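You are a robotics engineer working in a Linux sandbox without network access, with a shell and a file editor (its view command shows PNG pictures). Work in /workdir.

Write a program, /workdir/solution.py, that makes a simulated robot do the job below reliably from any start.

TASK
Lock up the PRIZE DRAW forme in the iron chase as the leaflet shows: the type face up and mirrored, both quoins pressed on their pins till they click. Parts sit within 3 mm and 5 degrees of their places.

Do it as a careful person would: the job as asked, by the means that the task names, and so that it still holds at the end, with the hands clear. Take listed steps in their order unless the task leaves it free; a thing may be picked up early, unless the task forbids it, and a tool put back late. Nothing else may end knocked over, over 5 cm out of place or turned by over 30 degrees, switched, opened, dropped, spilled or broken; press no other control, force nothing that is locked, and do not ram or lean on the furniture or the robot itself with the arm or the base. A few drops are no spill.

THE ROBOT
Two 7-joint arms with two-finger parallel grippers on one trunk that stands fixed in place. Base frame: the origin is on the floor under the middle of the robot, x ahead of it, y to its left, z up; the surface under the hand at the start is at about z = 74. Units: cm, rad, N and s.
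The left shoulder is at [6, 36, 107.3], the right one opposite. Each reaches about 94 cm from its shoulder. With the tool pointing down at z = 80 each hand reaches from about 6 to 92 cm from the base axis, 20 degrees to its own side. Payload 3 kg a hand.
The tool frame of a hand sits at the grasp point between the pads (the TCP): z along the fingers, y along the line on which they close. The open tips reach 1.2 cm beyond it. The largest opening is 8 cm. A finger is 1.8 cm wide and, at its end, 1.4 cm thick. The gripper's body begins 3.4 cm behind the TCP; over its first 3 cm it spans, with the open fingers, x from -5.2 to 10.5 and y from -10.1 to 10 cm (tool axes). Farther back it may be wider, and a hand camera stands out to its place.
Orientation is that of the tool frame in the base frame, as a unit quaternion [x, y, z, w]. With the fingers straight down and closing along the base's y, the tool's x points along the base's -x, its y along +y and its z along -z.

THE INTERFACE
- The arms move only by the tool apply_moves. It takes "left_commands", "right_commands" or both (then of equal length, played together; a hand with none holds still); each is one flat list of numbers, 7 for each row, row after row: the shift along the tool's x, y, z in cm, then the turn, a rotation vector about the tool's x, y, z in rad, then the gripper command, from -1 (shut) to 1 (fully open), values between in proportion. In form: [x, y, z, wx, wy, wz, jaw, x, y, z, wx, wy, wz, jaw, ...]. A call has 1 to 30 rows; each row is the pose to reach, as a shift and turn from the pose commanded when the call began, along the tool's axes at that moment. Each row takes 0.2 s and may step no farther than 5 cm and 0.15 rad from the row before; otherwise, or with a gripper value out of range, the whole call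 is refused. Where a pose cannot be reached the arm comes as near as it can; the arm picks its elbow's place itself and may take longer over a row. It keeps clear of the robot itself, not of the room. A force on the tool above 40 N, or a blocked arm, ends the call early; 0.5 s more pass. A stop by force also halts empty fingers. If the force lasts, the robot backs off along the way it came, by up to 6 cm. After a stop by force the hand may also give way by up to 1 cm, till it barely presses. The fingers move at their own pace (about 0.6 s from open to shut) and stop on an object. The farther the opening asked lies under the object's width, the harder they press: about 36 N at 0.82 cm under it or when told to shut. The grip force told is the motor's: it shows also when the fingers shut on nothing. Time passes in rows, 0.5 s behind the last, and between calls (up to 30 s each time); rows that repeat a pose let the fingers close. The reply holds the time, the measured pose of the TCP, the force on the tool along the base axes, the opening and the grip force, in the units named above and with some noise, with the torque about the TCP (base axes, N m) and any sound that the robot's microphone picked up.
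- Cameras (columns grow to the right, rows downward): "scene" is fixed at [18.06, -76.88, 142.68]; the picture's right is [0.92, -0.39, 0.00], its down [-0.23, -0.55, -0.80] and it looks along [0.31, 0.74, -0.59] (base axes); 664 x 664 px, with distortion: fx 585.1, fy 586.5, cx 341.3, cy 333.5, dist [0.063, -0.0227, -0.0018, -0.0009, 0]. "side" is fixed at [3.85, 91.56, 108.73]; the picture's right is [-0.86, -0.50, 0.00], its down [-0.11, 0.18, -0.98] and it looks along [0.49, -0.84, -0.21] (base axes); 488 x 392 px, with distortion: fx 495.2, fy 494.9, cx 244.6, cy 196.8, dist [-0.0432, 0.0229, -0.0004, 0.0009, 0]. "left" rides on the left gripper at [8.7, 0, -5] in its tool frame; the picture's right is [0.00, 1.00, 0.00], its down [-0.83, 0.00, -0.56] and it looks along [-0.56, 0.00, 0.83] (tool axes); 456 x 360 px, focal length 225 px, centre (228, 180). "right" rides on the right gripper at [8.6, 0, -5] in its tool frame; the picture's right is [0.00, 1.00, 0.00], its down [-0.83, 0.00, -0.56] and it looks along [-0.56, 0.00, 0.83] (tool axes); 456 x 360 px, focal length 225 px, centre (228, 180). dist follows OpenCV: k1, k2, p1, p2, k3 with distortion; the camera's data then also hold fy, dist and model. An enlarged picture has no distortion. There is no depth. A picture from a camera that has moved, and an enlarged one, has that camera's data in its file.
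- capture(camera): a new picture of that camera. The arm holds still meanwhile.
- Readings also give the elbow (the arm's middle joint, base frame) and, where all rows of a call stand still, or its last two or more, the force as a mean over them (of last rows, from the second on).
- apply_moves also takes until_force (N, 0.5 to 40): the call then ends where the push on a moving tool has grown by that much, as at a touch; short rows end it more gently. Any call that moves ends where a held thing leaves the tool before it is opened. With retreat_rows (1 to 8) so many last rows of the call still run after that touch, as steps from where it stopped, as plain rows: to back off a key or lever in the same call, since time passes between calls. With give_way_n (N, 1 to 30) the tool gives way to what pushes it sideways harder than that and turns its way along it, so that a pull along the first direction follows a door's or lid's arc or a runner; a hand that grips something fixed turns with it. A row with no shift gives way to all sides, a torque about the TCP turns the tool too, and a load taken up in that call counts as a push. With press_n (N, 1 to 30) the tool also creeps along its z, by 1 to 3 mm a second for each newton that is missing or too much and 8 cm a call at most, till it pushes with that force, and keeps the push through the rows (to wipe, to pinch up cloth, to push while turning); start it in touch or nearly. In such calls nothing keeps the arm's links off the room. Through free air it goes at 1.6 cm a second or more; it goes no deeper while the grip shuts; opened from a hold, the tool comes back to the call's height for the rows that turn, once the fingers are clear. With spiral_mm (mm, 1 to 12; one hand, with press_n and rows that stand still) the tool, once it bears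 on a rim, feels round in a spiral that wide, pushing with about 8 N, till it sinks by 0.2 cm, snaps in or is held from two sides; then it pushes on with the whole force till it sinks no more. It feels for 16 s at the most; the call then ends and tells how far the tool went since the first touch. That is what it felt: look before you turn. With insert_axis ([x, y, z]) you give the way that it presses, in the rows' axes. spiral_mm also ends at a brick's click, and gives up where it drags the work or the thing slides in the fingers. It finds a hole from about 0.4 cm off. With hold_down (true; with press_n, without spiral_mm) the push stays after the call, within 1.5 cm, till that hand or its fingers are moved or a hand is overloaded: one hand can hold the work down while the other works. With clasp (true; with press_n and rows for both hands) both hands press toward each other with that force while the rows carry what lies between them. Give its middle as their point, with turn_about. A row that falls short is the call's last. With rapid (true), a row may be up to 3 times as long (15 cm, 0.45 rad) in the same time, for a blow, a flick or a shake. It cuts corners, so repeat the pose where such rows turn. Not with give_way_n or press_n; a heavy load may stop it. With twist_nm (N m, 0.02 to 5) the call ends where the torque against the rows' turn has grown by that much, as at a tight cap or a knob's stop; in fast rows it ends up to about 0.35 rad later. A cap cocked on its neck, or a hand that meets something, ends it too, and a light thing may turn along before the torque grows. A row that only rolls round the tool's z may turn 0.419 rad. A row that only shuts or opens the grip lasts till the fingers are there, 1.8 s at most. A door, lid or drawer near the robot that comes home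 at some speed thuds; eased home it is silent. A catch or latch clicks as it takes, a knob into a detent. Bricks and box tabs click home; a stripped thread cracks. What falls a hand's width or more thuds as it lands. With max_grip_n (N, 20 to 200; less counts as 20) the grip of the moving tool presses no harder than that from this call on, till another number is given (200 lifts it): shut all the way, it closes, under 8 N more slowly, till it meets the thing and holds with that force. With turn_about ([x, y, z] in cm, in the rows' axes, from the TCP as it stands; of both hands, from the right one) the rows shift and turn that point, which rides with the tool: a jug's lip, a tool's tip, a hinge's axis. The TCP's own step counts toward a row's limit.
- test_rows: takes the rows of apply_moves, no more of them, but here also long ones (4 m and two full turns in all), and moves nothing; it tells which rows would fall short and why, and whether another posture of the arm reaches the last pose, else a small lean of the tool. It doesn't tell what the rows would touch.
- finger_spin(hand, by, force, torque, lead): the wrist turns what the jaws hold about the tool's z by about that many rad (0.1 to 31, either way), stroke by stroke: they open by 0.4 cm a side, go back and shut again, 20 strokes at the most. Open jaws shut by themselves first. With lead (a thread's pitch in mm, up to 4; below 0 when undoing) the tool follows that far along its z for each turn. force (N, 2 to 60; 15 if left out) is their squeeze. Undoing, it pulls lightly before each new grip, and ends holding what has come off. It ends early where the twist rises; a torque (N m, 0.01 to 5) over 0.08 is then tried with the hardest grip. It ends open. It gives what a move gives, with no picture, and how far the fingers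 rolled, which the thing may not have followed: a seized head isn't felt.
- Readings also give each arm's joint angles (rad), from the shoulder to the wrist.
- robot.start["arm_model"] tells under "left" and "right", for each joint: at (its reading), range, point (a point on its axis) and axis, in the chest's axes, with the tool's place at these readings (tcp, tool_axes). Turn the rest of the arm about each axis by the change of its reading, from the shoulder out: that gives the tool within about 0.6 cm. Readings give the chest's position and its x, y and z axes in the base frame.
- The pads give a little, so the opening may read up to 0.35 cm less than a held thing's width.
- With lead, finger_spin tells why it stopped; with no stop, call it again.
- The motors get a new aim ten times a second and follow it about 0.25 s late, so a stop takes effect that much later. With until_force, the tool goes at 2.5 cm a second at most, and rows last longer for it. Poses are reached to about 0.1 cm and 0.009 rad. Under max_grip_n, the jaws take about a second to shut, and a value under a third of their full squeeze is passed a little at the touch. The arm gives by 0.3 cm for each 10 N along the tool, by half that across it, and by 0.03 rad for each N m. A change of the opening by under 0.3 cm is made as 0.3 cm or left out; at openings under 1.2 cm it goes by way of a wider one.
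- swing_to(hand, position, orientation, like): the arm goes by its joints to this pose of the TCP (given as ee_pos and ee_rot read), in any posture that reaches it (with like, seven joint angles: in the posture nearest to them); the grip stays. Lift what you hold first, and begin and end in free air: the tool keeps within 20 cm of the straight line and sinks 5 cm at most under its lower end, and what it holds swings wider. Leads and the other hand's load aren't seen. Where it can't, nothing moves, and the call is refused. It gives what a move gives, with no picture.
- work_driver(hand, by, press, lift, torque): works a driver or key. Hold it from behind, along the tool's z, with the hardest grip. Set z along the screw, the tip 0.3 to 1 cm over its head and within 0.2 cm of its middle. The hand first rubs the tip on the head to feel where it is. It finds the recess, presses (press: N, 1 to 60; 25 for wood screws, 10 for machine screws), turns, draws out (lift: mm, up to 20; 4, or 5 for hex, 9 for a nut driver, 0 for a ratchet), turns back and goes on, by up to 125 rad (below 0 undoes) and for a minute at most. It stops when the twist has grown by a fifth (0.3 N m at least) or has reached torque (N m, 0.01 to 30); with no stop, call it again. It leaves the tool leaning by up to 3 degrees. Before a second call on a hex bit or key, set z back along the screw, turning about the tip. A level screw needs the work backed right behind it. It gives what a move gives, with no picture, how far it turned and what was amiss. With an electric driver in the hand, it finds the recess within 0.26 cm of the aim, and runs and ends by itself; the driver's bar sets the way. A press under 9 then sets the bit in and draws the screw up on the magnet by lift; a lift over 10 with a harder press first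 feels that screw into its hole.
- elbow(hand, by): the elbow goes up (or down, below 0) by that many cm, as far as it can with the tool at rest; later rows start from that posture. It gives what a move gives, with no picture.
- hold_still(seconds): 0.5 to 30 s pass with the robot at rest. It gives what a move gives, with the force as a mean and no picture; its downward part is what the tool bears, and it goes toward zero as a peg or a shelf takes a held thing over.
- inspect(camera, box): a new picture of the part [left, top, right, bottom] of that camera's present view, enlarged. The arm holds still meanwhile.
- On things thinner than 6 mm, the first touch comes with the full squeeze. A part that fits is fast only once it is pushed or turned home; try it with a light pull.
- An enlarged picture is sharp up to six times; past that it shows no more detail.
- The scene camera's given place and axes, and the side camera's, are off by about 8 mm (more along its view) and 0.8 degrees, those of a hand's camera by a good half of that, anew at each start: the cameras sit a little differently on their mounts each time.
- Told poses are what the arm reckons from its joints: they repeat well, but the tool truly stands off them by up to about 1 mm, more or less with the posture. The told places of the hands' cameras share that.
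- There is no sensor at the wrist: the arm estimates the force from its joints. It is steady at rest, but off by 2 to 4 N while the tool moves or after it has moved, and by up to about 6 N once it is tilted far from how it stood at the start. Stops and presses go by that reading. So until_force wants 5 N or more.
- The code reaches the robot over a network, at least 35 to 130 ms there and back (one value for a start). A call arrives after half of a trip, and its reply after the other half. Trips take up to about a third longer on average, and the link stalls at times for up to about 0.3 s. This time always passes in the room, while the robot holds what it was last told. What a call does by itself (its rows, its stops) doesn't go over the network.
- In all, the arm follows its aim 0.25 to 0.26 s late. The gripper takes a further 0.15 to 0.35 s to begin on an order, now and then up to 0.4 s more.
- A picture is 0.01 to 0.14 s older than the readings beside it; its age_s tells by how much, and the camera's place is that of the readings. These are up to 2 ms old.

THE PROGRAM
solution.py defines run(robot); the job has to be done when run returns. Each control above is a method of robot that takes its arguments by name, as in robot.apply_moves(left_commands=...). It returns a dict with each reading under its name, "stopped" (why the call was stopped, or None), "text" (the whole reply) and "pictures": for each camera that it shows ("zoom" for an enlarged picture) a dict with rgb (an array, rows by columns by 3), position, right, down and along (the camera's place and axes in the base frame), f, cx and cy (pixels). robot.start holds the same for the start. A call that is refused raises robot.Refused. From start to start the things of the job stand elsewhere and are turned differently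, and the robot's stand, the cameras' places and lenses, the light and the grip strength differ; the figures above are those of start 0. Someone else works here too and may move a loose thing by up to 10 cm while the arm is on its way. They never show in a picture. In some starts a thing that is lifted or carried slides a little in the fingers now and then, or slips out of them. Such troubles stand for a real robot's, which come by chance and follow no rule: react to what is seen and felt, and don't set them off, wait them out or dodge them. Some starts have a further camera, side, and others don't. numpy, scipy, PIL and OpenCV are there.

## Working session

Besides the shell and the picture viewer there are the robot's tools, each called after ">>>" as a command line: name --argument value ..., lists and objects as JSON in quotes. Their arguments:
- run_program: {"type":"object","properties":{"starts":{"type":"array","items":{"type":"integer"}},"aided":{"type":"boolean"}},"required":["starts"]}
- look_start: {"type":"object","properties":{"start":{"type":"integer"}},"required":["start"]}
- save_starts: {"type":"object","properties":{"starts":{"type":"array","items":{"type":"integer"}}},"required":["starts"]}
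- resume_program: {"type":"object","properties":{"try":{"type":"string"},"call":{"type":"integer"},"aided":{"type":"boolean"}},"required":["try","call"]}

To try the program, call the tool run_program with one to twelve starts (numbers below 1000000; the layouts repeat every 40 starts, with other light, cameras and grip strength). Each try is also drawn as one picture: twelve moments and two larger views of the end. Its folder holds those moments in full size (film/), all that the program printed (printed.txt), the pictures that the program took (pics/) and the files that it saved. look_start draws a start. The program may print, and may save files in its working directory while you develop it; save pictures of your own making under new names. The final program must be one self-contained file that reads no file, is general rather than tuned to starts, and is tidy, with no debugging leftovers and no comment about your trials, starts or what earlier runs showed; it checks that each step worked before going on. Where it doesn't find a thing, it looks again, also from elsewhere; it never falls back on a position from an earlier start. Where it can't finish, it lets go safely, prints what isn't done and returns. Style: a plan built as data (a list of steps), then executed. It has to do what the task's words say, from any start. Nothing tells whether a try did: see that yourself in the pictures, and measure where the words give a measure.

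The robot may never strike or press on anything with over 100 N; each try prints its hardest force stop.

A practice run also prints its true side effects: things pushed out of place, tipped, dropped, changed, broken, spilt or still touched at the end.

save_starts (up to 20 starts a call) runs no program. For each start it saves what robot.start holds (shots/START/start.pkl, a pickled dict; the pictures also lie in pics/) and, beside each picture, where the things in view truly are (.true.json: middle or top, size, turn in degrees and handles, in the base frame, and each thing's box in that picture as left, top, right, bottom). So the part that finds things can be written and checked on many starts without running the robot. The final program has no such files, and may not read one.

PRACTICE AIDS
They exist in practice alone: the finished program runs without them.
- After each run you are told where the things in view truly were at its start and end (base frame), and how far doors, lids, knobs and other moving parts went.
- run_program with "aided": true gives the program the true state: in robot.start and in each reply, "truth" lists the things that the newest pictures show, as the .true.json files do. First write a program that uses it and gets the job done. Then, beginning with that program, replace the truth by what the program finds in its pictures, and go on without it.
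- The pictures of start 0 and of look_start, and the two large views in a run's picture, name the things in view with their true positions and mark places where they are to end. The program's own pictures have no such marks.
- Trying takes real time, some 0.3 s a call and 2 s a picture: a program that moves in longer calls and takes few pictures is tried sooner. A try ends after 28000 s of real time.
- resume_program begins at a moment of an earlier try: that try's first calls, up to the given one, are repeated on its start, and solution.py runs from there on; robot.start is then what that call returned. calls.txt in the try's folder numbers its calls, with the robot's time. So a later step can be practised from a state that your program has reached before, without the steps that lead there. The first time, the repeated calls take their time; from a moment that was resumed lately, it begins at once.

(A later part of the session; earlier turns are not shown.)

```bash
cd /workdir && cat src/p1_model.py src/p2_vision.py
```

```text
"""Lock up the PRIZE DRAW forme in the chase.

The leaflet's steps are the list PLAN. Every thing is a box model that is fitted to the hand cameras' pictures.
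Poses are 4 x 4 matrices, lengths are in cm and angles in rad.
"""
import functools
import itertools
import math
import operator
from collections import Counter, defaultdict
from dataclasses import dataclass

import cv2
import numpy as np
from scipy.optimize import least_squares
from scipy.spatial.transform import Rotation

X, Y, Z = np.eye(3)
PI = math.pi
FIRST = operator.itemgetter(0)


# ---------------------------------------------------------------- geometry

def shift(offset):
    pose = np.eye(4)
    pose[:3, 3] = offset
    return pose


def turn(vector):
    pose = np.eye(4)
    pose[:3, :3] = cv2.Rodrigues(np.array(vector, float))[0]
    return pose


def inverse(pose):
    return np.linalg.inv(pose)


def carry(pose, points):
    return np.asarray(points) @ pose[:3, :3].T + pose[:3, 3]


def where(pose):
    return pose[:3, 3].copy()


def moved_to(pose, place):
    return shift(np.asarray(place) - where(pose)) @ pose


def turned(pose, vector, about=None):
    """The pose turned by a rotation vector of the base frame, about a point or about itself."""
    about = where(pose) if about is None else about
    return shift(about) @ turn(vector) @ shift(-about) @ pose


def turn_between(start, end):
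    return Rotation.from_matrix(end[:3, :3] @ start[:3, :3].T).as_rotvec()


def length(vector):
    return float(np.linalg.norm(vector))


def unit(vectors):
    return vectors / (np.linalg.norm(vectors, axis=-1, keepdims=True) + 1e-12)


def heading(vector):
    return math.atan2(vector[1], vector[0])


def bearing(angle):
    return np.array([math.cos(angle), math.sin(angle), 0.0])


def wrap(angle):
    return (angle + PI) % (2 * PI) - PI


def ramp(value, zero, one):
    return np.clip((value - zero) / (one - zero), 0, 1)


def upper_axis(pose):
    """The direction, in the base frame, of the box's face that looks upward most."""
    axis = int(np.argmax(abs(pose[2, :3])))
    return pose[:3, axis] * np.sign(pose[2, axis])


def slope(pose):
    return math.acos(min(1.0, upper_axis(pose)[2]))


def levelled(pose):
    return turned(pose, unit(np.cross(upper_axis(pose), Z)) * slope(pose))


CORNERS = np.array(list(itertools.product((-1, 1), repeat=3)), float)


@dataclass(eq=False)
class Box:
    pose: np.ndarray
    half: np.ndarray

    def distance(self, points):
        """How far the points lie outside the box; below zero inside."""
        out = abs((points - self.pose[:3, 3]) @ self.pose[:3, :3]) - self.half
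        return np.linalg.norm(np.maximum(out, 0), axis=-1) + np.minimum(out.max(-1), 0)

    def span(self, points, rays):
        """Where the lines points + t * rays enter and leave the box, as values of t."""
        start = (points - self.pose[:3, 3]) @ self.pose[:3, :3]
        way = rays @ self.pose[:3, :3] + 1e-9
        low, high = (-self.half - start) / way, (self.half - start) / way
        return np.minimum(low, high).max(-1), np.maximum(low, high).min(-1)

    def hides(self, points, eye):
        enter, leave = self.span(points, eye - points)
        return (enter < leave) & (leave > 0) & (enter < 1)

    def top(self, points):
        """The height of the box over or under each point."""
        enter, leave = self.span(points, Z)
        return np.where(enter < leave, points[..., 2] + leave, -np.inf)

    def grown(self, by):
        return Box(self.pose, self.half + by)


def block(frame, low, high):
    """The box between two opposite corners, given in a frame."""
    low, high = np.array(low, float), np.array(high, float)
    return Box(frame @ shift((low + high) / 2), abs(high - low) / 2)


def skin(half, step):
    """Points all over a box's surface."""
    grid = np.stack(np.meshgrid(*[np.linspace(-h, h, math.ceil(2 * h / step) + 1) for h in half]), -1).reshape(-1, 3)
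    return grid[(abs(grid) > half - 1e-6).any(1)]


# ---------------------------------------------------------------- what the things look like

class Shape:
    """A box with marks on its top, as points on its edges and faces that can be looked for in a picture."""

    MASK_CELL = 0.02

    def __init__(self, size, stuff, marks=(), ink=None, relief=0.0, twins=()):
        self.half = np.array(size, float) / 2
        self.radius = length(self.half)
        self.stuff, self.ink, self.relief = stuff, ink, relief
        self.twins = [np.eye(4)] + [turn(PI * axis) for axis in twins]
        self.is_bar = max(size) > 8
        self.skin = skin(self.half, max(0.45, self.radius / 20))
        self.mask = np.zeros((400, 400), np.uint8)
        self.edges, self.spots = np.zeros((0, 15)), np.zeros((0, 8))
        self.add_box(-self.half, self.half - relief * Z)
        self.add_marks([np.reshape(loop, (-1, 2)) / 100 for loop in marks])
        self.add_faces()

    def marked(self, points, mask=None):
        cell = np.clip(np.rint(points[..., :2] / self.MASK_CELL).astype(int) + 200, 0, 399)
        return (self.mask if mask is None else mask)[cell[..., 1], cell[..., 0]] > 0

    def add_edge(self, start, end, first, second, lighter=0, group=None, stress=1.0):
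        """Rows of: point, direction, the normals of the two faces that meet there, 'lighter', weight, group.

        'lighter' is 1 or -1 where the picture gets lighter or darker along the second normal, else 0.
        """
        size = length(end - start)
        count = int(np.clip(round(size / 0.55), 1, 16))
        weight = min(size, 2.5 * (size / 2.5) ** 0.3)
        rows = [np.r_[start + (end - start) * (k + 0.5) / count, unit(end - start), first, second, lighter,
                      stress * weight / count, group or len(self.edges)] for k in range(count)]
        self.edges = np.vstack([self.edges, rows])

    def add_box(self, low, high):
        middle, half = (low + high) / 2, (high - low) / 2
        for (along, one, two), a, b in itertools.product(((X, Y, Z), (Y, Z, X), (Z, X, Y)), (-1, 1), (-1, 1)):
            centre = middle + (a * one + b * two) * half
            self.add_edge(centre - along * half, centre + along * half, a * one, b * two)

    def add_marks(self, loops):
        if loops:
            cv2.fillPoly(self.mask, [np.rint(loop / self.MASK_CELL + 200).astype(np.int32) for loop in loops], 1)
        for loop in loops:
            loop = np.c_[loop, np.full(len(loop), self.half[2])]
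            sides, group = list(zip(loop, np.roll(loop, -1, 0))), len(self.edges)
            stress = max(1.0, 5 / sum(length(end - start) for start, end in sides))
            for start, end in sides:
                out = unit(np.cross(end - start, Z))
                out = -out if self.marked((start + end) / 2 + 0.05 * out) else out
                self.add_edge(start, end, Z, out, 1, group, stress)

    def add_faces(self):
        """Rows of: point, normal, is inked, area."""
        margin = np.ones((9, 9), np.uint8)
        inside, around = cv2.erode(self.mask, margin), cv2.dilate(self.mask, margin)
        for axis, side in itertools.product(range(3), (-1, 1)):
            is_face = axis == 2 and side == 1 and self.ink is not None
            counts = np.clip(np.rint(2 * self.half / (0.42 if is_face else 0.9)), 2, 12).astype(int)
            counts[axis] = 1
            lines = [((np.arange(n) + 0.5) / n * 2 - 1) * (h - 0.1) for n, h in zip(counts, self.half)]
            points = np.stack(np.meshgrid(*lines), -1).reshape(-1, 3)
            points[:, axis] = side * self.half[axis]
            area = 4 * self.half.prod() / self.half[axis] / len(points)
            if is_face:
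                points = points[self.marked(points, inside) == self.marked(points, around)]
            rows = [np.r_[point, side * np.eye(3)[axis], is_face and self.marked(point), area] for point in points]
            self.spots = np.vstack([self.spots, rows])

    @functools.cache
    def attitudes(self, ups):
        """All ways to lie with one of these directions of the shape upward."""
        ups = {max(tuple(np.rint(twin[:3, :3] @ up)) for twin in self.twins) for up in ups}
        leans = [turn(Rotation.align_vectors([Z], [unit(np.array(up))])[0].as_rotvec()) for up in sorted(ups)]
        angles = np.linspace(0, 2 * PI, 4 * math.ceil(3 * self.radius), endpoint=False)
        return np.array([turn(angle * Z) @ lean for lean in leans for angle in angles])

    def edge_weights(self, eye):
        """How much each edge point counts from an eye (or several) in the shape's frame."""
        points, is_mark = self.edges[:, :3], self.edges[:, 12] > 0
        rays = unit(eye[..., None, :] - points)
        first, second = (rays * self.edges[:, 6:9]).sum(-1), (rays * self.edges[:, 9:12]).sum(-1)
        seen = ramp(np.maximum(first, second), 0.15, 0.8) ** 1.5
        if self.relief:
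            rise = (self.half[2] - points[:, 2]) / np.maximum(rays[..., 2], 0.01)
            seen = seen * ~self.marked(points + rays * rise[..., None])
        return np.where(is_mark, ramp(first, 0.15, 0.55), seen) * self.edges[:, 13]

    def spot_weights(self, eye):
        facing = (unit(eye[..., None, :] - self.spots[:, :3]) * self.spots[:, 3:6]).sum(-1)
        return np.where(facing > 0.15, facing, 0) * self.spots[:, 7]


class ChaseShape(Shape):
    """The chase: a floor, four walls, two pins. Its origin is the middle of the floor's top; y points to the head."""

    def __init__(self):
        super().__init__(2 * OUTER + WALL_HEIGHT * Z, 'iron', ink='dark')
        self.edges, self.spots = self.edges[:0], self.spots[:0]
        for (along, out), side in itertools.product(((X, Y), (Y, X)), (-1, 1)):
            out = side * out
            for half, height, normal, lighter in ((OUTER, WALL_HEIGHT, out, 0), (INNER, WALL_HEIGHT, -out, -1),
                                                  (INNER, WALL_HEIGHT, -out, 0), (INNER, 0, -out, 1)):
                centre = out * half + height * Z
                self.add_edge(centre - along * half, centre, Z, normal, lighter)
                self.add_edge(centre, centre + along * half, Z, normal, lighter)
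            wall = [np.r_[(out + k * along) * INNER + WALL_HEIGHT / 2 * Z, -out, 1, 1] for k in np.arange(-0.9, 1, 0.2)]
            self.spots = np.vstack([self.spots, wall])

    def solids(self, pose):
        walls = [block(pose, side * out * INNER - along * OUTER, (side * out + along) * OUTER + WALL_HEIGHT * Z)
                 for (along, out), side in itertools.product(((X, Y), (Y, X)), (-1, 1))]
        pins = [block(pose @ shift(pin), (-0.3, -0.3, 0), (0.3, 0.3, PIN_HEIGHT)) for pin in (FOOT_PIN, SIDE_PIN)]
        return walls + pins + [block(pose, -OUTER - FLOOR_THICKNESS * Z, OUTER)]

    def edge_weights(self, eye):
        """The upper edges of the dark inner faces count most."""
        facing = (unit(eye[..., None, :] - self.edges[:, :3]) * self.edges[:, 9:12]).sum(-1)
        lighter = self.edges[:, 12]
        rim = np.where(facing < 0, 0.3, 0.15 * ((self.edges[:, :3] * self.edges[:, 9:12]).sum(1) > 0))
        return np.where(lighter == 0, rim, (facing > 0.1) * np.where(lighter < 0, 1, 0.4)) * self.edges[:, 13]


class Pattern(Shape):
    """Borders between two stuffs, each as (start, end, normal, way out of the first stuff), and their mirror image."""

    def __init__(self, size, stuff, beside, borders, mirror, margin, lighter=0):
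        super().__init__(size, stuff, ink=beside)
        self.edges, self.spots = self.edges[:0], self.spots[:0]
        for start, end, normal, out in np.vstack([borders, np.array(borders) * (1 - 2 * mirror)]):
            ends = np.linspace(start, end, int(np.clip(1.5 * length(end - start) / margin, 2, 10)))
            for one, other in zip(ends, ends[1:]):
                self.add_edge(one, other, normal, out, lighter)
                rows = [np.r_[(one + other) / 2 + side * margin * out, normal, side > 0, 1] for side in (-1, 1)]
                self.spots = np.vstack([self.spots, rows if beside else rows[:1]])

    def edge_weights(self, eye):
        return self.edges[:, 13] * np.ones_like(eye[..., :1])


INNER = np.array([12.03, 8.4, 0])
OUTER = INNER + [1.33, 1.33, 0]
WALL_HEIGHT, FLOOR_THICKNESS, STONE_THICKNESS = 1.5, 0.4, 1.2
FOOT_PIN, SIDE_PIN, PIN_HEIGHT = (0, -7.45, 0), (11.08, 0.95, 0), 0.8
BODY, TYPE_HEIGHT, SPACE_HEIGHT, RELIEF = 5.08, 2.32, 1.57, 0.33
QUOIN_WIDTH, QUOIN_HEIGHT = 1.8, 2.07

# Block width, then the outlines of the mirrored face as x, y, x, y, ... in tenths of a millimetre.
LETTERS = {
    'P': (3.1, [136, 235, -35, 235, -80, 222, -110, 197, -130, 155, -138, 90, -122, 2, -90, -35, -40, -50, 27, -50,
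                27, -235, 136, -235], [26, 149, -8, 147, -25, 125, -25, 62, -10, 40, 26, 37]),
    'R': (3.3, [145, 235, -50, 235, -101, 222, -132, 190, -146, 125, -139, 56, -120, 26, -93, 12, -121, -5, -136, -42,
                -136, -235, -19, -235, -19, -40, -5, -22, 26, -22, 26, -235, 145, -235],
          [25, 148, -15, 147, -29, 125, -28, 85, -12, 63, 25, 62]),
    'I': (1.8, [70, 235, -70, 235, -70, -235, 70, -235]),
    'Z': (2.9, [-124, 235, -124, 149, 7, -151, -119, -151, -119, -235, 125, -235, 125, -149, -6, 151, 110, 151,
                110, 235]),
    'E': (2.7, [-105, 235, -105, 148, 5, 148, 5, 51, -101, 51, -101, -33, 5, -33, 5, -146, -113, -146, -113, -235,
                115, -235, 115, 235]),
    'D': (3.5, [156, 235, -30, 235, -85, 227, -122, 206, -146, 172, -156, 122, -156, -122, -146, -172, -122, -206,
                -85, -227, -30, -235, 156, -235], [29, 155, -12, 154, -32, 130, -32, -130, -12, -154, 29, -155]),
    'A': (3.7, [-105, 235, -165, -235, -49, -235, -38, -160, 36, -160, 47, -235, 165, -235, 105, 235],
          [0, 160, 27, -82, -29, -82]),
    'W': (5.0, [-230, 235, -167, -235, -31, -235, 0, -15, 29, -235, 167, -235, 230, 235, 119, 235, 86, -55, 52, 235,
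                -53, 235, -86, -55, -119, 235]),
}
STAR = [(79 if k % 2 else 184) * bearing(PI / 2 + k * PI / 5)[:2] for k in range(10)]
HOLE = [39 * bearing(k * PI / 5)[:2] for k in range(10)]
GROOVES = np.array([[(x, side * y) for x, y in ((-1, 56), (1, 56), (1, 64), (-1, 64))] for side in (-1, 1)])

SHAPES = {name: Shape((width, BODY, TYPE_HEIGHT), 'maple', loops, 'black', RELIEF, [Z] if name == 'I' else [])
          for name, (width, *loops) in LETTERS.items()}
SHAPES.update({
    'star': Shape((4.0, BODY, TYPE_HEIGHT), 'maple', [STAR], 'red', RELIEF),
    'quad': Shape((2.29, BODY, SPACE_HEIGHT), 'metal', twins=(X, Y, Z)),
    'long bar': Shape((23.88, 1.69, SPACE_HEIGHT), 'brown', twins=(X, Y, Z)),
    'short bar': Shape((2.11, 11.42, SPACE_HEIGHT), 'red', twins=(X, Y, Z)),
    'reglet': Shape((17.8, 1.27, SPACE_HEIGHT), 'maple', twins=(X, Y, Z)),
    'long quoin': Shape((5.39, QUOIN_WIDTH, QUOIN_HEIGHT), 'brass', [HOLE, *GROOVES * [250, 1]], twins=[Z]),
    'short quoin': Shape((QUOIN_WIDTH, 3.98, QUOIN_HEIGHT), 'brass', [HOLE, *np.flip(GROOVES * [183, 1])], twins=[Z]),
})
CHASE = ChaseShape()
STONE = Pattern((78.0, 30.86, 0.1), 'iron', 'brown', mirror=X, margin=1.0, borders=[
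< truncated lines 331-369 >
...er as its tip, its sloping shank and its root."""
    gap = opening / 2
    return [block(tool, (-wide, side * (gap + inner), low), (wide, side * (gap + outer), high))
            for side in (-1, 1) for wide, inner, outer, low, high in
            ((0.9, 0, 1.38, -0.7, 1.2), (1.0, 0.7, 2.0, -1.7, -0.7), (1.05, 1.1, 2.65, -3.4, -1.7))]


def camera_pose(picture):
    axes = np.array([picture['right'], picture['down'], picture['along']], float).T
    return shift(picture['position']) @ turn(Rotation.from_matrix(axes).as_rotvec())


class View:
    """A picture of a hand camera. 'told' is the camera's told pose, 'mount' the correction to it."""

    BINS = 8

    def __init__(self, picture, tool, opening, mount, tint):
        self.told = camera_pose(picture)
        self.focal = picture['f']
        self.centre = np.array([picture['cx'], picture['cy']]) - 0.5
        self.tool = tool
        self.fingers = [box.grown(0.08) for box in finger_solids(tool, opening)]
        self.image = cv2.GaussianBlur(picture['rgb'].astype(np.float32), (0, 0), 0.6)
        self.size = np.array(self.image.shape[1::-1])
        self.adjust(mount, tint)

    def adjust(self, mount, tint):
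        self.pose = self.told @ mount
        self.eye = where(self.pose)
        lit = tones(self.image[::6, ::6])
        self.grey = np.median(lit[lit[..., 0] > np.percentile(lit[..., 0], 65) - 0.45], 0)
        if tint is not None:
            self.grey[1:] = tint
        self.cache = {}

    def project(self, points):
        local = (points - self.eye) @ self.pose[:3, :3]
        return local[..., :2] / np.maximum(local[..., 2:], 0.5) * self.focal + self.centre

    def pixel_size(self, point):
        return np.maximum((point - self.eye) @ self.pose[:3, 2], 3.0) / self.focal

    def shows(self, points, screens=()):
        pixels = self.project(points)
        seen = ((pixels > 2) & (pixels < self.size - 3)).all(-1)
        for box in itertools.chain(self.fingers, screens):
            seen &= ~box.hides(points, self.eye)
        return seen

    def sample(self, pixels, image=None, outside=None):
        border = cv2.BORDER_REPLICATE if outside is None else cv2.BORDER_CONSTANT
        return cv2.remap(self.image if image is None else image, pixels.astype(np.float32), None, cv2.INTER_LINEAR,
                         borderMode=border, borderValue=outside or 0)

    def suits(self, name, rgb):
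        return STUFFS[name](*np.moveaxis(tones(rgb) - self.grey, -1, 0)).astype(np.float32)

    def stuff(self, name):
        if name not in self.cache:
            self.cache[name] = self.suits(name, self.image)
        return self.cache[name]

    def merit(self, point):
        """How good a look the view gives at the surroundings of a point."""
        seen = self.shows(point + 2.5 * np.array([0 * X, X, -X, Y, -Y]))
        return seen[0] * seen.mean() ** 3 / self.pixel_size(point)

    def hints_at(self, stuff, point):
        """Is there some of the stuff near the point, and some edge?"""
        line = np.arange(-2.0, 2.1, 0.2)
        pixels = self.project(point + line[:, None, None] * X + line[None, :, None] * Y)
        edges = max(self.sample(pixels, edges).mean() for edges in self.edge_maps(2))
        return self.sample(pixels, self.stuff(stuff)).mean() > 0.03 and edges > 0.03

    def edge_maps(self, spread):
        """For each direction, how near each pixel is to an edge that runs across it."""
        if 'edges' not in self.cache:
            smooth = cv2.GaussianBlur(tones(self.image), (0, 0), 0.7)
            down, right = np.gradient(smooth, axis=(0, 1))
            cosine, sine = (right ** 2 - down ** 2).sum(2), 2 * (right * down).sum(2)
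            size = np.hypot(cosine, sine) ** 0.5
            size = ramp(size, 0.012, 0.05) * (size > 0.8 * cv2.dilate(size, np.ones((3, 3))))
            angle = np.arctan2(sine, cosine)
            self.cache['edges'] = [size * ramp(np.cos(angle - 2 * PI * k / self.BINS), 0.45, 0.85)
                                   for k in range(self.BINS)]
        if spread not in self.cache:
            disc = cv2.getStructuringElement(cv2.MORPH_ELLIPSE, (2 * spread + 1,) * 2)
            self.cache[spread] = [cv2.GaussianBlur(cv2.dilate(edges, disc), (0, 0), 0.6 * spread)
                                  for edges in self.cache['edges']]
        return self.cache[spread]


def shared_out(weights):
    return weights / (weights.sum(-1, keepdims=True) + 1e-9)


def search(shape, view, centre, turns, reach, cell=0.3, count=3):
    """Slide the shape, in each of the turns, over a level square about the centre. Gives the best (score, pose)."""
    steps, extent = math.ceil(reach / cell), math.ceil((shape.radius + 3) / cell)
    line = np.arange(-steps - extent, steps + extent + 1) * cell
    pixels = view.project(centre + line[:, None, None] * X + line[None, :, None] * Y)
    maps = view.edge_maps(max(1, round(0.5 * cell / view.pixel_size(centre))))
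    maps = maps + [view.stuff(shape.stuff), view.stuff(shape.ink or shape.stuff)]
    maps = np.stack([view.sample(pixels, image, outside=0.25) for image in maps])
    windows = np.lib.stride_tricks.sliding_window_view(maps, (2 * steps + 1,) * 2, axis=(1, 2))

    axes = np.array(turns)[:, :3, :3]
    eye = view.eye - centre
    points = np.vstack([shape.edges[:, :3], shape.spots[:, :3]]) @ axes.transpose(0, 2, 1)
    on_edges = points[:, :len(shape.edges)] + centre
    run = view.project(on_edges + 0.1 * shape.edges[:, 3:6] @ axes.transpose(0, 2, 1)) - view.project(on_edges)
    bins = np.rint(np.arctan2(run[..., 0], -run[..., 1]) / PI * View.BINS).astype(int) % View.BINS
    layers = np.hstack([bins, np.tile(View.BINS + shape.spots[:, 6].astype(int), (len(turns), 1))])
    weights = np.hstack([0.6 * shared_out(shape.edge_weights(eye @ axes)),
                         0.4 * shared_out(shape.spot_weights(eye @ axes))]).astype(np.float32)
    level = eye + (points - eye) * (eye[2] / np.maximum(eye[2] - points[..., 2:], 1))
    cells = np.clip(np.rint(level[..., :2] / cell).astype(int) + extent, 0, 2 * extent)
    found = []
    for pose, layer, at, weight in zip(turns, layers, cells, weights):
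        used = np.flatnonzero(weight)
        scores = weight[used] @ windows[layer[used], at[used, 0], at[used, 1]].reshape(len(used), -1)
        found.append((float(scores.max()), pose, divmod(int(scores.argmax()), 2 * steps + 1)))
    found.sort(key=lambda item: -item[0])
    return [(score, moved_to(pose, centre + cell * ((row - steps) * X + (column - steps) * Y)))
            for score, pose, (row, column) in found[:count]]


class Outline:
    """The edge points of a shape that one view shows. The shape stands at 'offset' from the poses that are given."""

    def __init__(self, shape, pose, view, screens=(), offset=np.eye(4)):
        pose = pose @ offset
        weights = shape.edge_weights(carry(inverse(pose), view.eye))
        used = np.flatnonzero(weights > 0)
        used = used[view.shows(carry(pose, shape.edges[used, :3]), screens)]
        self.shape, self.view, self.screens, self.offset = shape, view, screens, offset
        self.edges, self.weights = shape.edges[used], weights[used]
        self.share = self.weights.sum() / weights.sum()
        pixels = view.pixel_size(carry(pose, self.edges[:, :3]))
        self.pixel, self.noise = pixels.sum() / max(1, len(used)), np.hypot(0.4 * pixels, 0.015)

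    def match(self, pose, slack):
        """For each point: its place, the way across its edge, how far off the edge is seen, and how clearly."""
        pose = pose @ self.offset
        view, axes = self.view, pose[:3, :3].T
        slack = max(slack, 0.7 * self.pixel)
        points, along = carry(pose, self.edges[:, :3]), self.edges[:, 3:6] @ axes
        lighter = self.edges[:, 12:13]
        is_mark = lighter != 0
        across = unit(np.cross(along, points - view.eye))
        across *= np.sign((across * ((self.edges[:, 9:12] + self.edges[:, 6:9] * ~is_mark) @ axes)).sum(1))[:, None]
        step = 0.6 * self.pixel
        count = math.ceil(2.2 * slack / step) + 4
        offsets = np.arange(-count, count + 1) * step
        pixels = view.project(points)
        out, run = [(view.project(points + 0.01 * way) - pixels)[:, None] * 100 for way in (across, along)]
        lines = pixels[:, None] + out * offsets[:, None]
        profile = sum(view.sample(lines + run * side) for side in (-0.12, -0.04, 0.04, 0.12)) / 4
        change = profile[:, 5:-1] - profile[:, 1:-5]
        size = np.where(is_mark, np.maximum(lighter * (change @ [0.8, 0.6, -0.4]), 0),
                        np.sqrt(change.mean(2) ** 2 + 4 * change.var(2)))
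        contrast = size / (profile[:, 3:-3].mean(2) + 10)
        clear = ramp(contrast, 0.02, 0.09) * (0.7 + 0.3 * ramp(contrast, 0.09, 0.35))
        clear *= np.where(is_mark, 1, 0.4 + 0.6 * view.suits(self.shape.stuff, profile[:, :-6]))
        peaks = (size[:, 1:-1] >= size[:, :-2]) & (size[:, 1:-1] > size[:, 2:])
        offsets = offsets[4:-4]
        clear = clear[:, 1:-1] * peaks
        best = (clear * np.exp(-0.5 * (offsets / slack) ** 2)).argmax(1)
        rows = np.arange(len(best))
        before, at, after = (size[rows, best + k] for k in range(3))
        finer = np.clip(0.5 * (before - after) / np.minimum(before - 2 * at + after, -1e-6), -0.5, 0.5)
        return points, across, offsets[best] + finer * step, clear[rows, best]

    def score(self, pose):
        """From 0 to 1: how much of the shape's edges and colours the picture bears out."""
        _, _, off, clear = self.match(pose, 0.05)
        borne = self.weights * clear * np.exp(-0.5 * (off / max(0.06, 0.9 * self.pixel)) ** 2)
        borne, asked = (np.bincount(self.edges[:, 14].astype(int), each) for each in (borne, self.weights))
        edges = np.exp(shared_out(asked) @ np.log(0.05 + 0.95 * borne / (asked + 1e-9)))
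        shape, view, pose = self.shape, self.view, pose @ self.offset
        points, inked = carry(pose, shape.spots[:, :3]), shape.spots[:, 6] > 0
        weights = shape.spot_weights(carry(inverse(pose), view.eye)) * view.shows(points, self.screens)
        colours = view.sample(view.project(points)[None])[0]
        suits = np.where(inked, view.suits(shape.ink or shape.stuff, colours), view.suits(shape.stuff, colours))
        return float(edges * (0.15 + 0.85 * shared_out(weights) @ suits))


FREE = (1.0, 1.0, 0.5, 0.3, 0.3, 0.3)
LEVEL = (1.0, 1.0, 0.03, 1e-4, 1e-4, 0.3)
FLAT = (1.0, 1.0, 1e-4, 1e-4, 1e-4, 0.3)
FINE = (0.3, 0.2, 0.12, 0.06)
COARSE = (0.7, 0.5, *FINE)


def fit(shape, pose, views, freedom=FREE, screens=(), slacks=FINE, frame=np.eye(4), riders=()):
    """Draw the pose to the pictures' edges; gives (score, pose).

    'freedom' is how far it may shift and turn on the frame's axes. Riders are parts that move with the shape.
    """
    members = [(shape, np.eye(4))] + [(part.shape, inverse(pose) @ part.pose) for part in riders]
    first, outlines = pose, []
    axes = np.kron(np.eye(2), frame[:3, :3])
    stiffness = axes @ np.diag(np.power(freedom, -2.0)) @ axes.T
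    for number, slack in enumerate(slacks):
        if number in (0, len(slacks) - 1):
            outlines = [Outline(member, pose, view, screens, offset) for view in views for member, offset in members]
            outlines = [outline for outline in outlines if len(outline.edges) > 5]
            if not outlines:
                return 0.0, pose
        points, across, off, clear = map(np.concatenate, zip(*[each.match(pose, slack) for each in outlines]))
        noise = np.concatenate([each.noise for each in outlines])
        trust = clear * np.concatenate([each.weights for each in outlines]) / (noise ** 2 + (0.3 * slack) ** 2)
        slopes = np.hstack([across, np.cross(points - where(pose), across)])
        strayed = np.r_[where(pose) - where(first), turn_between(first, pose)]
        step = np.zeros(6)
        for scale in (1.5, 0.7, 0.35, 0.25):
            weighted = slopes.T * (trust / (1 + (off - slopes @ step) ** 2 / ((scale * slack) ** 2 + noise ** 2)) ** 2)
            step = np.linalg.solve(weighted @ slopes + stiffness, weighted @ off - stiffness @ strayed)
        pose = shift(step[:3]) @ turned(pose, step[3:])
    shares = np.array([outline.share for outline in outlines])
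    worth = shared_out(shares / [outline.pixel + 0.03 for outline in outlines])
    return float(worth @ [outline.score(pose) for outline in outlines] * ramp(shares.sum(), 0.05, 0.35)), pose


def find(shape, views, centre, turns, reach, freedom=LEVEL):
    """The best (score, pose) of a large thing that stands within reach of the centre."""
    return max((fit(shape, pose, views, freedom, slacks=COARSE)
                for view in views for _, pose in search(shape, view, centre, turns, reach, 0.45)), key=FIRST)


def find_mount(pad_views, chase_views, chase):
    """How a camera sits: its place comes from the hand's own pads, its turn from the chase seen from all sides.

    Gives the correction to its told pose, the chase's pose and whether the views agree.
    """
    guesses = []
    for view, start in itertools.product(pad_views, itertools.product((-0.5, 0, 0.5), (-0.5, 0, 0.5), (-1, 0, 1))):
        view.fingers = []
        score, pose = fit(PADS, shift(view.pose[:3, :3] @ start) @ view.tool, [view], (1, 1, 1, 0.005, 0.005, 0.005))
        guesses.append((score, inverse(view.told) @ view.tool @ inverse(pose) @ view.pose))
    mount, sightings = max(guesses, key=FIRST)[1], []
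    for view in pad_views + chase_views:
        view.adjust(mount, None)
        shape, pose, slacks = (PADS, view.tool, FINE[2:]) if view in pad_views else (CHASE, chase, (1, 1, *COARSE))
        score, pose = fit(shape, pose, [view], (1, 1, 1, 0.02, 0.02, 0.02), slacks=slacks)
        if score > LIKELY:
            outline = Outline(shape, pose, view)
            points, across, off, clear = outline.match(pose, 0.05)
            normals = unit(np.cross(outline.edges[:, 3:6] @ pose[:3, :3].T, points + across * off[:, None] - view.eye))
            weights = np.sqrt(clear * shared_out(outline.weights)) * (400 if shape is PADS else 200)
            sightings.append((view, outline.edges[:, :3], normals @ view.pose[:3, :3] * weights[:, None]))

    def unpack(values):
        return shift(values[:3]) @ turn(values[3:6]), shift(values[6:9]) @ turned(chase, values[9] * Z)

    def misfit(values):
        mount, pose = unpack(values)
        parts = [(carry(inverse(view.told @ mount) @ (view.tool if view in pad_views else pose), points)
                  * normals).sum(1) for view, points, normals in sightings]
        return np.concatenate(parts + [values[:6] / [0.35, 0.35, 0.7, 0.008, 0.008, 0.008]])

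    result = least_squares(misfit, np.r_[where(mount), np.zeros(7)], loss='soft_l1', x_scale='jac')
    agree = np.median(abs(result.fun)) < 0.8 and sum(view in chase_views for view, _, _ in sightings) > 1
    return *unpack(result.x), agree
```

```bash
cd /workdir && tail -10 src/p1_model.py; head -32 src/p2_vision.py; cat src/p3_bench.py src/p4_hand.py
```

```text
STONE = Pattern((78.0, 30.86, 0.1), 'iron', 'brown', mirror=X, margin=1.0, borders=[
    ((0, -15.43, 0), (39, -15.43, 0), Z, -Y), ((39, -15.43, 0), (39, 15.43, 0), Z, X),
    ((39, 15.43, 0), (0, 15.43, 0), Z, Y)])
LEAFLET = Pattern((42.2, 20.0, 0.1), 'paper', 'brown', mirror=X, margin=0.6, lighter=-1, borders=[
    ((0, 0, 0), (21.1, 0, 0), Z, -Y), ((21.1, 0, 0), (21.1, 6, 0), Z, X)])
LEAFLET_SLOPE, LEAFLET_HEIGHT = 1.09, 32.0
# The black pads of the open fingers as the hand's own camera sees them, in the tool's frame.
PADS = Pattern((2, 10, 2), 'black', None, mirror=Y, margin=0.2, lighter=1, borders=[
    ((0.87, 4.98, -0.45), (0.87, 4.98, 0.8), X, Y), ((-0.6, 4.81, -0.58), (0.65, 4.81, -0.58), -Z, Y),
    ((0.72, 4.15, 1.08), (0.72, 4.75, 1.08), X, Z), ((-0.83, 4.15, -0.52), (-0.83, 4.6, -0.52), -Z, -X)])


# ---------------------------------------------------------------- pictures

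def band(value, zero, low, high, end):
    return np.minimum(ramp(value, zero, low), ramp(value, end, high))


# How well a pixel suits a stuff, from its log brightness and its log ratios red / green and green / blue.
STUFFS = {
    'maple': lambda light, red, yellow: (ramp(yellow, 0.09, 0.18) * ramp(red, 0.02, 0.07)
                                         * band(yellow - red + 0.2 * light, -0.03, 0.05, 0.38, 0.6)),
    'brass': lambda light, red, yellow: np.maximum(ramp(yellow - red, 0.12, 0.3), 0.8 * ramp(light, 0.55, 0.75)),
    'brown': lambda light, red, yellow: band(red, 0.06, 0.11, 0.3, 0.4) * ramp(yellow - red + 0.2 * light, 0.17, 0.09),
    'red': lambda light, red, yellow: ramp(red - 0.5 * yellow, 0.17, 0.3),
    'metal': lambda light, red, yellow: ramp(red + yellow, 0.25, 0.14) * (0.6 + 0.4 * ramp(abs(light), 0.1, 0.25)),
    'iron': lambda light, red, yellow: ramp(red + yellow, 0.2, 0.1),
    'paper': lambda light, red, yellow: ramp(red, 0.12, 0.07) * ramp(light, 0.0, 0.25),
    'black': lambda light, red, yellow: ramp(red + yellow, 0.34, 0.22),
    'dark': lambda light, red, yellow: ramp(light, 0, -0.4),
}


def tones(rgb):
    """Log brightness and the log ratios red / green and green / blue."""
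    return np.log(rgb + 10) @ np.float32([[1 / 3, 1, 0], [1 / 3, -1, 1], [1 / 3, 0, -1]])


def finger_solids(tool, opening):
    """Each finger as its tip, its sloping shank and its root."""
    gap = opening / 2
    return [block(tool, (-wide, side * (gap + inner), low), (wide, side * (gap + outer), high))


# ---------------------------------------------------------------- what is known of the bench

STOCK = Counter(list(SHAPES) + ['R', 'long bar', 'short bar'])
# Directions of a part that may point upward.
FACE_UP = ((0, 0, 2),)
LEANING = tuple((x, y, 2) for x, y in itertools.product((-1, 0, 1), repeat=2) if x or y)
ON_ITS_SIDE = tuple((x, y, z) for x, y in ((2, 0), (-2, 0), (0, 2), (0, -2)) for z in (0, 1)) + ((0, 0, -2),)
SURE, LIKELY = 0.55, 0.3
GRID = 4
# Turns after which a part looks nearly the same, but not quite.
LOOKALIKES = {'Z': turn(PI * Z), 'long bar': turn(PI / 2 * X)}


@dataclass(eq=False)
class Part:
    kind: str
    pose: np.ndarray
    score: float = 0.0
    views: tuple = ()

    @property
    def shape(self):
        return SHAPES[self.kind]

    @property
    def box(self):
        return Box(self.pose, self.shape.half)

    @property
    def skin(self):
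        return carry(self.pose, self.shape.skin)

    @property
    def is_face_up(self):
        return max((self.pose @ twin)[2, 2] for twin in self.shape.twins) > 0.7

    @property
    def credit(self):
        """The score, discounted where the face that tells the parts apart is turned away."""
        return self.score * (1.0 if self.is_face_up or len(self.shape.twins) == 4 else 0.7)

    def off(self, pose):
        """How far its corners are from where they would be at that pose."""
        corners = CORNERS * self.shape.half
        return min(np.linalg.norm(carry(self.pose @ twin, corners) - carry(pose, corners), axis=1).max()
                   for twin in self.shape.twins)

    def clashes(self, other):
        return (length(where(self.pose) - where(other.pose)) < self.shape.radius + other.shape.radius
                and other.box.distance(carry(self.pose, 0.6 * self.shape.skin)).min() < -0.15)


class Bench:
    """The chase, the stone under it, the leaflet and the parts. The origin of the stone is the middle of its top."""

    def __init__(self):
        self.chase = self.stone = self.leaflet = None
        self.loose, self.forme = [], []

    def move_chase(self, pose):
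        for part in self.forme:
            part.pose = pose @ inverse(self.chase) @ part.pose
        self.chase = pose

    def follow_chase(self, view, point, screens=()):
        """The chase is loose on the stone: find where it stands now, best of all near the point."""
        screens = [*screens, *[part.box.grown(-0.05) for part in self.forme + self.loose]]
        score, pose = fit(CHASE, self.chase, [view], (0.2, 0.2, 0.05, 1e-4, 1e-4, 0.015), screens, riders=self.forme)
        print('   chase', round(score, 2), where(pose) - where(self.chase), round(turn_between(self.chase, pose)[2], 4))  # DEBUG
        if score > LIKELY / 2:
            self.move_chase(sunk(pose, pose[2, 3] - self.chase[2, 3], where(pose) + view.eye - point))

    def table(self):
        return block(self.stone, (-70, -STONE.half[1] - 3.4, -STONE_THICKNESS - 4),
                     (STONE.half[0] + 4.8, 45, -STONE_THICKNESS))

    def slab(self):
        return block(self.stone, -STONE.half * [1, 1, 0], STONE.half * [1, 1, 0] - STONE_THICKNESS * Z)

    def stand(self):
        return block(self.leaflet, (-LEAFLET.half[0], 0, 0), (LEAFLET.half[0], LEAFLET_HEIGHT, -18))

    def supports(self, but=None):
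        forme = [part.box for part in self.forme if part is not but]
        return [self.table(), self.slab()] + CHASE.solids(self.chase) + forme

    def solids(self, but=None):
        """Everything that a hand or a carried part could hit, or that could hide something."""
        if self.leaflet is None:
            return []
        return self.supports(but) + [self.stand()] + [part.box for part in self.loose if part is not but]

    def settle(self, part):
        """Let the part sink onto what is under its middle."""
        sole = carry(part.pose, 0.5 * part.shape.skin) * [1, 1, 0] + part.skin[:, 2].min() * Z
        part.pose = shift(-height_over(sole, self.supports()) * Z) @ part.pose

    def refit(self, part, views, slacks=FINE):
        """Fit a part to the views: as one that lies flat on what is under it, unless it plainly leans."""
        shape, reach = part.shape, part.shape.radius + 3
        supports = [box.grown([-0.2, -0.2, 0]) for box in near(self.supports(part), where(part.pose), reach)]
        others = near([self.stand()] + [each.box for each in self.loose if each is not part], where(part.pose), reach)
        screens = [box.grown([0.1, 0.1, -0.08]) for box in supports] + [box.grown(0.15) for box in others]

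        def lying_flat(pose):
            level = levelled(pose)
            points = carry(level, shape.skin)
            gap = height_over(points, supports)
            is_borne = height_over(np.r_[level[:2, 3], points[:, 2].min()][None], supports) < gap + 0.1
            if slope(pose) < 0.2 and abs(gap) < 0.7 and is_borne:
                return fit(shape, sunk(level, gap, views[0].eye), views, LEVEL, screens, slacks)
            return 0.0, pose

        fits = [lying_flat(part.pose)]
        if fits[0][0] < 0.75:
            score, pose = fit(shape, part.pose, views, FREE, screens, slacks)
            afloat = abs(height_over(carry(pose, shape.skin), supports))
            fits += [lying_flat(pose), (score * ramp(afloat, 2.0, 0.3) * (0.7 + 0.3 * ramp(slope(pose), 0.05, 0.25)), pose)]
        (part.score, part.pose), part.views = max(fits, key=FIRST), views
        return part

    def second_guess(self, part, views):
        """Give the part its lookalike pose if the views, one by one, speak for that. Tells whether they do."""
        if part.kind not in LOOKALIKES:
            return False
        screens = [box.grown(-0.08) for box in near(self.solids(part), where(part.pose), part.shape.radius + 3)]
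        poses = part.pose, part.pose @ LOOKALIKES[part.kind]
        scores = [sum(fit(part.shape, pose, [view], (0.3, 0.3, 0.1, 0.01, 0.01, 0.1), screens)[0]
                      / view.pixel_size(where(pose)) for view in views) for pose in poses]
        print('   lookalike', scores)  # DEBUG
        part.pose = poses[np.argmax(scores)]
        return scores[1] > scores[0]

    def guesses(self, kind, views, places, ups):
        """The likeliest ways for a part of this kind to lie near the places, each of which comes with a view."""
        shape, hits, tried = SHAPES[kind], [], []
        for place, view in places:
            if view.hints_at(shape.stuff, place):
                hits += [(*hit, view) for hit in search(shape, view, place, shape.attitudes(ups), GRID / 2)]
        for hint, pose, view in sorted(hits, key=lambda hit: -hit[0]):
            if hint < 0.45 or len(tried) == 10:
                break
            gap = height_over(carry(pose, shape.skin), self.supports())
            part = Part(kind, sunk(pose, np.clip(gap, -3, 3), view.eye))
            if self.has_room_for(part) and all(part.off(other) > 0.4 for other in tried):
                tried.append(part.pose)
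                yield self.refit(part, best_views(views, where(part.pose)))

    def discover(self, views, places):
        """Add the missing parts that the views plainly show near these places. Gives all guesses, the best first."""
        found = []
        places = [(place, view) for place in places for view in best_views(views, place)[:1] if view.merit(place)]
        for ups in (FACE_UP, LEANING, ON_ITS_SIDE):
            taken = [self.stand()] + [part.box for part in self.loose + self.forme]
            places = [(place, view) for place, view in places if not near(taken, place, 0.3)]
            found += [part for kind in self.missing() for part in self.guesses(kind, views, places, ups)]
            found.sort(key=lambda part: -part.credit)
            for part in found:
                if part.credit > SURE and part.is_face_up and part.kind in self.missing() and self.has_room_for(part):
                    self.second_guess(part, part.views)
                    self.loose.append(part)
        return found

    def recognise(self, views, place):
        """Add the part that these close views show at the place, whatever its kind and whichever way up."""
        found, places = [], [(place, view) for view in views]
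        for kinds in (self.missing(), STOCK - Counter(part.kind for part in self.forme)):
            for ups in (FACE_UP, LEANING, ON_ITS_SIDE):
                if all(part.credit < 0.7 for part in found):
                    found += [part for kind in kinds for part in self.guesses(kind, views, places, ups)]
        part = max(found, key=lambda part: part.credit + 0.08 * (part.kind in self.missing()), default=None)
        print('   recognise', place, *([part.kind, part.score, part.is_face_up, slope(part.pose)] if part else []))  # DEBUG
        if part and part.score > (LIKELY + SURE) / 2:
            if part.kind not in self.missing():
                namesakes = [other for other in self.loose if other.kind == part.kind]
                self.loose.remove(min(namesakes, key=lambda other: other.score))
            self.loose.append(part)

    def has_room_for(self, part):
        return not any(map(part.clashes, self.loose + self.forme))

    def missing(self):
        return STOCK - Counter(part.kind for part in self.loose + self.forme)

    def places(self):
        """A grid over the stone and round it, at the height of a part's middle."""
        return carry(self.stone, [(x, y, 0.7) for x in range(-53, 46, GRID) for y in range(-18, 28, GRID)])


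def near(boxes, point, reach):
    return [box for box in boxes if box.distance(point) < reach]


def height_over(points, boxes):
    """How far the points could sink together before one of them meets a box's top."""
    return min([(points[:, 2] - box.top(points)).min() for box in boxes], default=np.inf)


def sunk(pose, by, eye):
    """The pose lowered along the line of sight, so that it stays where it is in the picture."""
    ray = where(pose) - eye
    return shift(ray * by / -ray[2]) @ pose


def best_views(views, point):
    return sorted(views, key=lambda view: -view.merit(point))[:4]


# ---------------------------------------------------------------- the hands

class Setback(Exception):
    """A move or a check did not turn out as planned."""


DOWN = turn(PI * Y)
WIDE_OPEN, TIP, FINGER_WIDTH, FINGER_THICKNESS = 8.0, 1.2, 1.8, 1.38
BODY_POINTS = np.vstack([carry(box.pose, skin(box.half, step)) for step, box in (
    (1.0, block(np.eye(4), (-2.1, -10.2, -3.4), (2.1, 10.2, -6.5))),
    (1.6, block(np.eye(4), (-3.1, -10.3, -6.5), (3.1, 10.3, -10.0))),
    (1.2, block(np.eye(4), (-5.2, -1.9, -3.9), (-2.7, 1.9, -8.0))),
    (1.2, block(np.eye(4), (6.7, -1.4, -3.3), (10.7, 1.4, -7.2))),
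    (4.0, block(np.eye(4), (-8.0, -8.0, -10.0), (8.0, 8.0, -28.0))))])


@functools.cache
def finger_points(opening):
    return np.vstack([carry(box.pose, skin(box.half, 0.47)) for box in finger_solids(np.eye(4), opening)])


def clearance(points, boxes):
    return min([box.distance(points).min() for box in boxes], default=np.inf)


def pointing(place, yaw, lean=0 * X):
    """The pose of a tool that points down, turned by a yaw and then leaned by a level rotation vector."""
    return shift(place) @ turn(lean) @ turn(yaw * Z) @ DOWN


class Hand:
    """One arm with its gripper and camera. 'aim' is the pose last commanded, 'pose' the one last measured."""

    def __init__(self, robot, name):
        self.robot, self.name = robot, name
        self.side = 1 if name == 'left' else -1
        self.read(robot.start)
        self.aim, self.jaws = self.pose, WIDE_OPEN
        model, self.lens = robot.start['arm_model'][name], robot.start['pictures'][name]
        self.shoulder = robot.start['chest position'] + np.array(model['point'][1]) @ robot.start['chest axes']
        self.roll_middle, self.roll_play = self.side * np.mean(model['range'][6]), np.ptp(model['range'][6]) / 2
        self.camera = inverse(self.pose) @ camera_pose(self.lens)
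        self.mount, self.tint = np.eye(4), None
        self.load = self.grip = None
        self.is_parked = False

    def read(self, reply):
        self.reply = reply
        self.pose = shift(reply[self.name + '_ee_pos'])
        self.pose[:3, :3] = Rotation.from_quat(reply[self.name + '_ee_rot']).as_matrix()
        self.opening = reply[self.name + '_width']

    def strain(self, pose):
        """0 where the arm reaches the pose with ease, 1 at the end of its reach or of its wrist's roll."""
        shoulder = carry(inverse(pose), self.shoulder) + 20.7 * Z
        stretch = math.hypot(shoulder[2], length(shoulder[:2]) - 8.8)
        elbow = 0.55 * shoulder + pose[2, :3] * math.sqrt(max(0.0, 36 ** 2 - (stretch / 2) ** 2))
        roll = abs(wrap(heading(elbow) - self.roll_middle))
        return max(0.0, (stretch - 63) / 7, (30 - stretch) / 7, (roll - self.roll_play + 0.55) / 0.3)

    def course(self, start, end, pace=4.5):
        """The poses of the rows from one pose to another, turning the way round that the wrist allows."""
        ends = []
        for pose in (start, end):
            lean = unit(np.cross(-Z, pose[:3, 2])) * math.acos(min(1.0, -pose[2, 2]))
            middle = heading(where(pose) - self.shoulder) + self.roll_middle
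            ends.append(np.r_[where(pose), middle + wrap(heading(-(turn(-lean) @ pose)[:3, 0]) - middle), lean])
        change = ends[1] - ends[0]
        rows = math.ceil(max(length(change[:3]) / pace, length(change[3:]) / min(0.125, pace / 6), 0.1))
        return [pointing(row[:3], row[3], row[4:]) for row in np.linspace(*ends, rows + 1)[1:]]

    def move(self, *goals, pace=4.5, opening=None, pause=0, **options):
        """Go through the goals. Tells whether a touch ended the move."""
        self.jaws = self.jaws if opening is None else min(opening, WIDE_OPEN)
        poses = [pose for start, end in zip((self.aim, *goals), goals) for pose in self.course(start, end, pace)]
        poses += poses[-1:] * pause
        for rows in np.array_split(np.array(poses), math.ceil(len(poses) / 22)):
            steps = [np.r_[where(step), turn_between(np.eye(4), step), self.jaws / 4 - 1]
                     for step in inverse(self.aim) @ rows]
            lag = where(self.aim) - where(self.pose)
            self.read(self.robot.apply_moves(**{self.name + '_commands': np.round(steps, 5).ravel().tolist()},
                                             **options))
            stopped = self.reply['stopped'] or ''
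            if 'as was asked' in stopped:
                self.aim = nearest_on([self.aim, *rows], where(self.pose))
                return True
            if stopped or 'out of reach' in self.reply['text']:
                self.aim = self.pose
                raise Setback(stopped or 'a pose was out of reach')
            self.aim = moved_to(rows[-1], where(self.pose) + lag) if 'press_n' in options else rows[-1]
        return False

    def creep(self, *goals, pace=0.5):
        """Go slowly and stop at a touch. Gives how far short of the last goal that was."""
        self.move(*goals, pace=pace, until_force=8)
        return length(where(goals[-1]) - where(self.aim))

    def set_jaws(self, opening):
        self.move(self.aim, opening=opening)

    def points(self, pose):
        """Points all over the hand and what it holds."""
        load = [carry(self.grip, self.load.shape.skin)] if self.load else []
        return carry(pose, np.vstack([BODY_POINTS, finger_points(round(self.jaws, 1)), *load]))

    def view(self, point=None, span=None):
        """A picture that reaches at least 'span' to all sides of the point, or the camera's whole field."""
        size = np.array(self.lens['rgb'].shape[1::-1])
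        middle, half = size / 2, size / 2
        if point is not None:
            local = carry(inverse(self.pose @ self.camera @ self.mount), point)
            half = half * np.clip(span * length(local) / local[2] ** 2 * self.lens['f'] / half[1], 1 / 6, 1)
            middle = np.clip(local[:2] / local[2] * self.lens['f'] + middle, half, size - half)
        box = np.rint(np.r_[middle - half, middle + half]).astype(int).tolist()
        picture = self.robot.inspect(camera=self.name, box=box)['pictures']['zoom']
        return View(picture, camera_pose(picture) @ inverse(self.camera), self.opening, self.mount, self.tint)


def nearest_on(poses, point):
    """The pose on the line through the poses that is nearest to the point."""
    found = []
    for start, end in zip(poses, poses[1:]):
        way = where(end) - where(start)
        share = np.clip((point - where(start)) @ way / (way @ way + 1e-9), 0, 1)
        found.append(shift(share * way) @ turned(start, share * turn_between(start, end)))
    return min(found, key=lambda pose: length(where(pose) - point))
```

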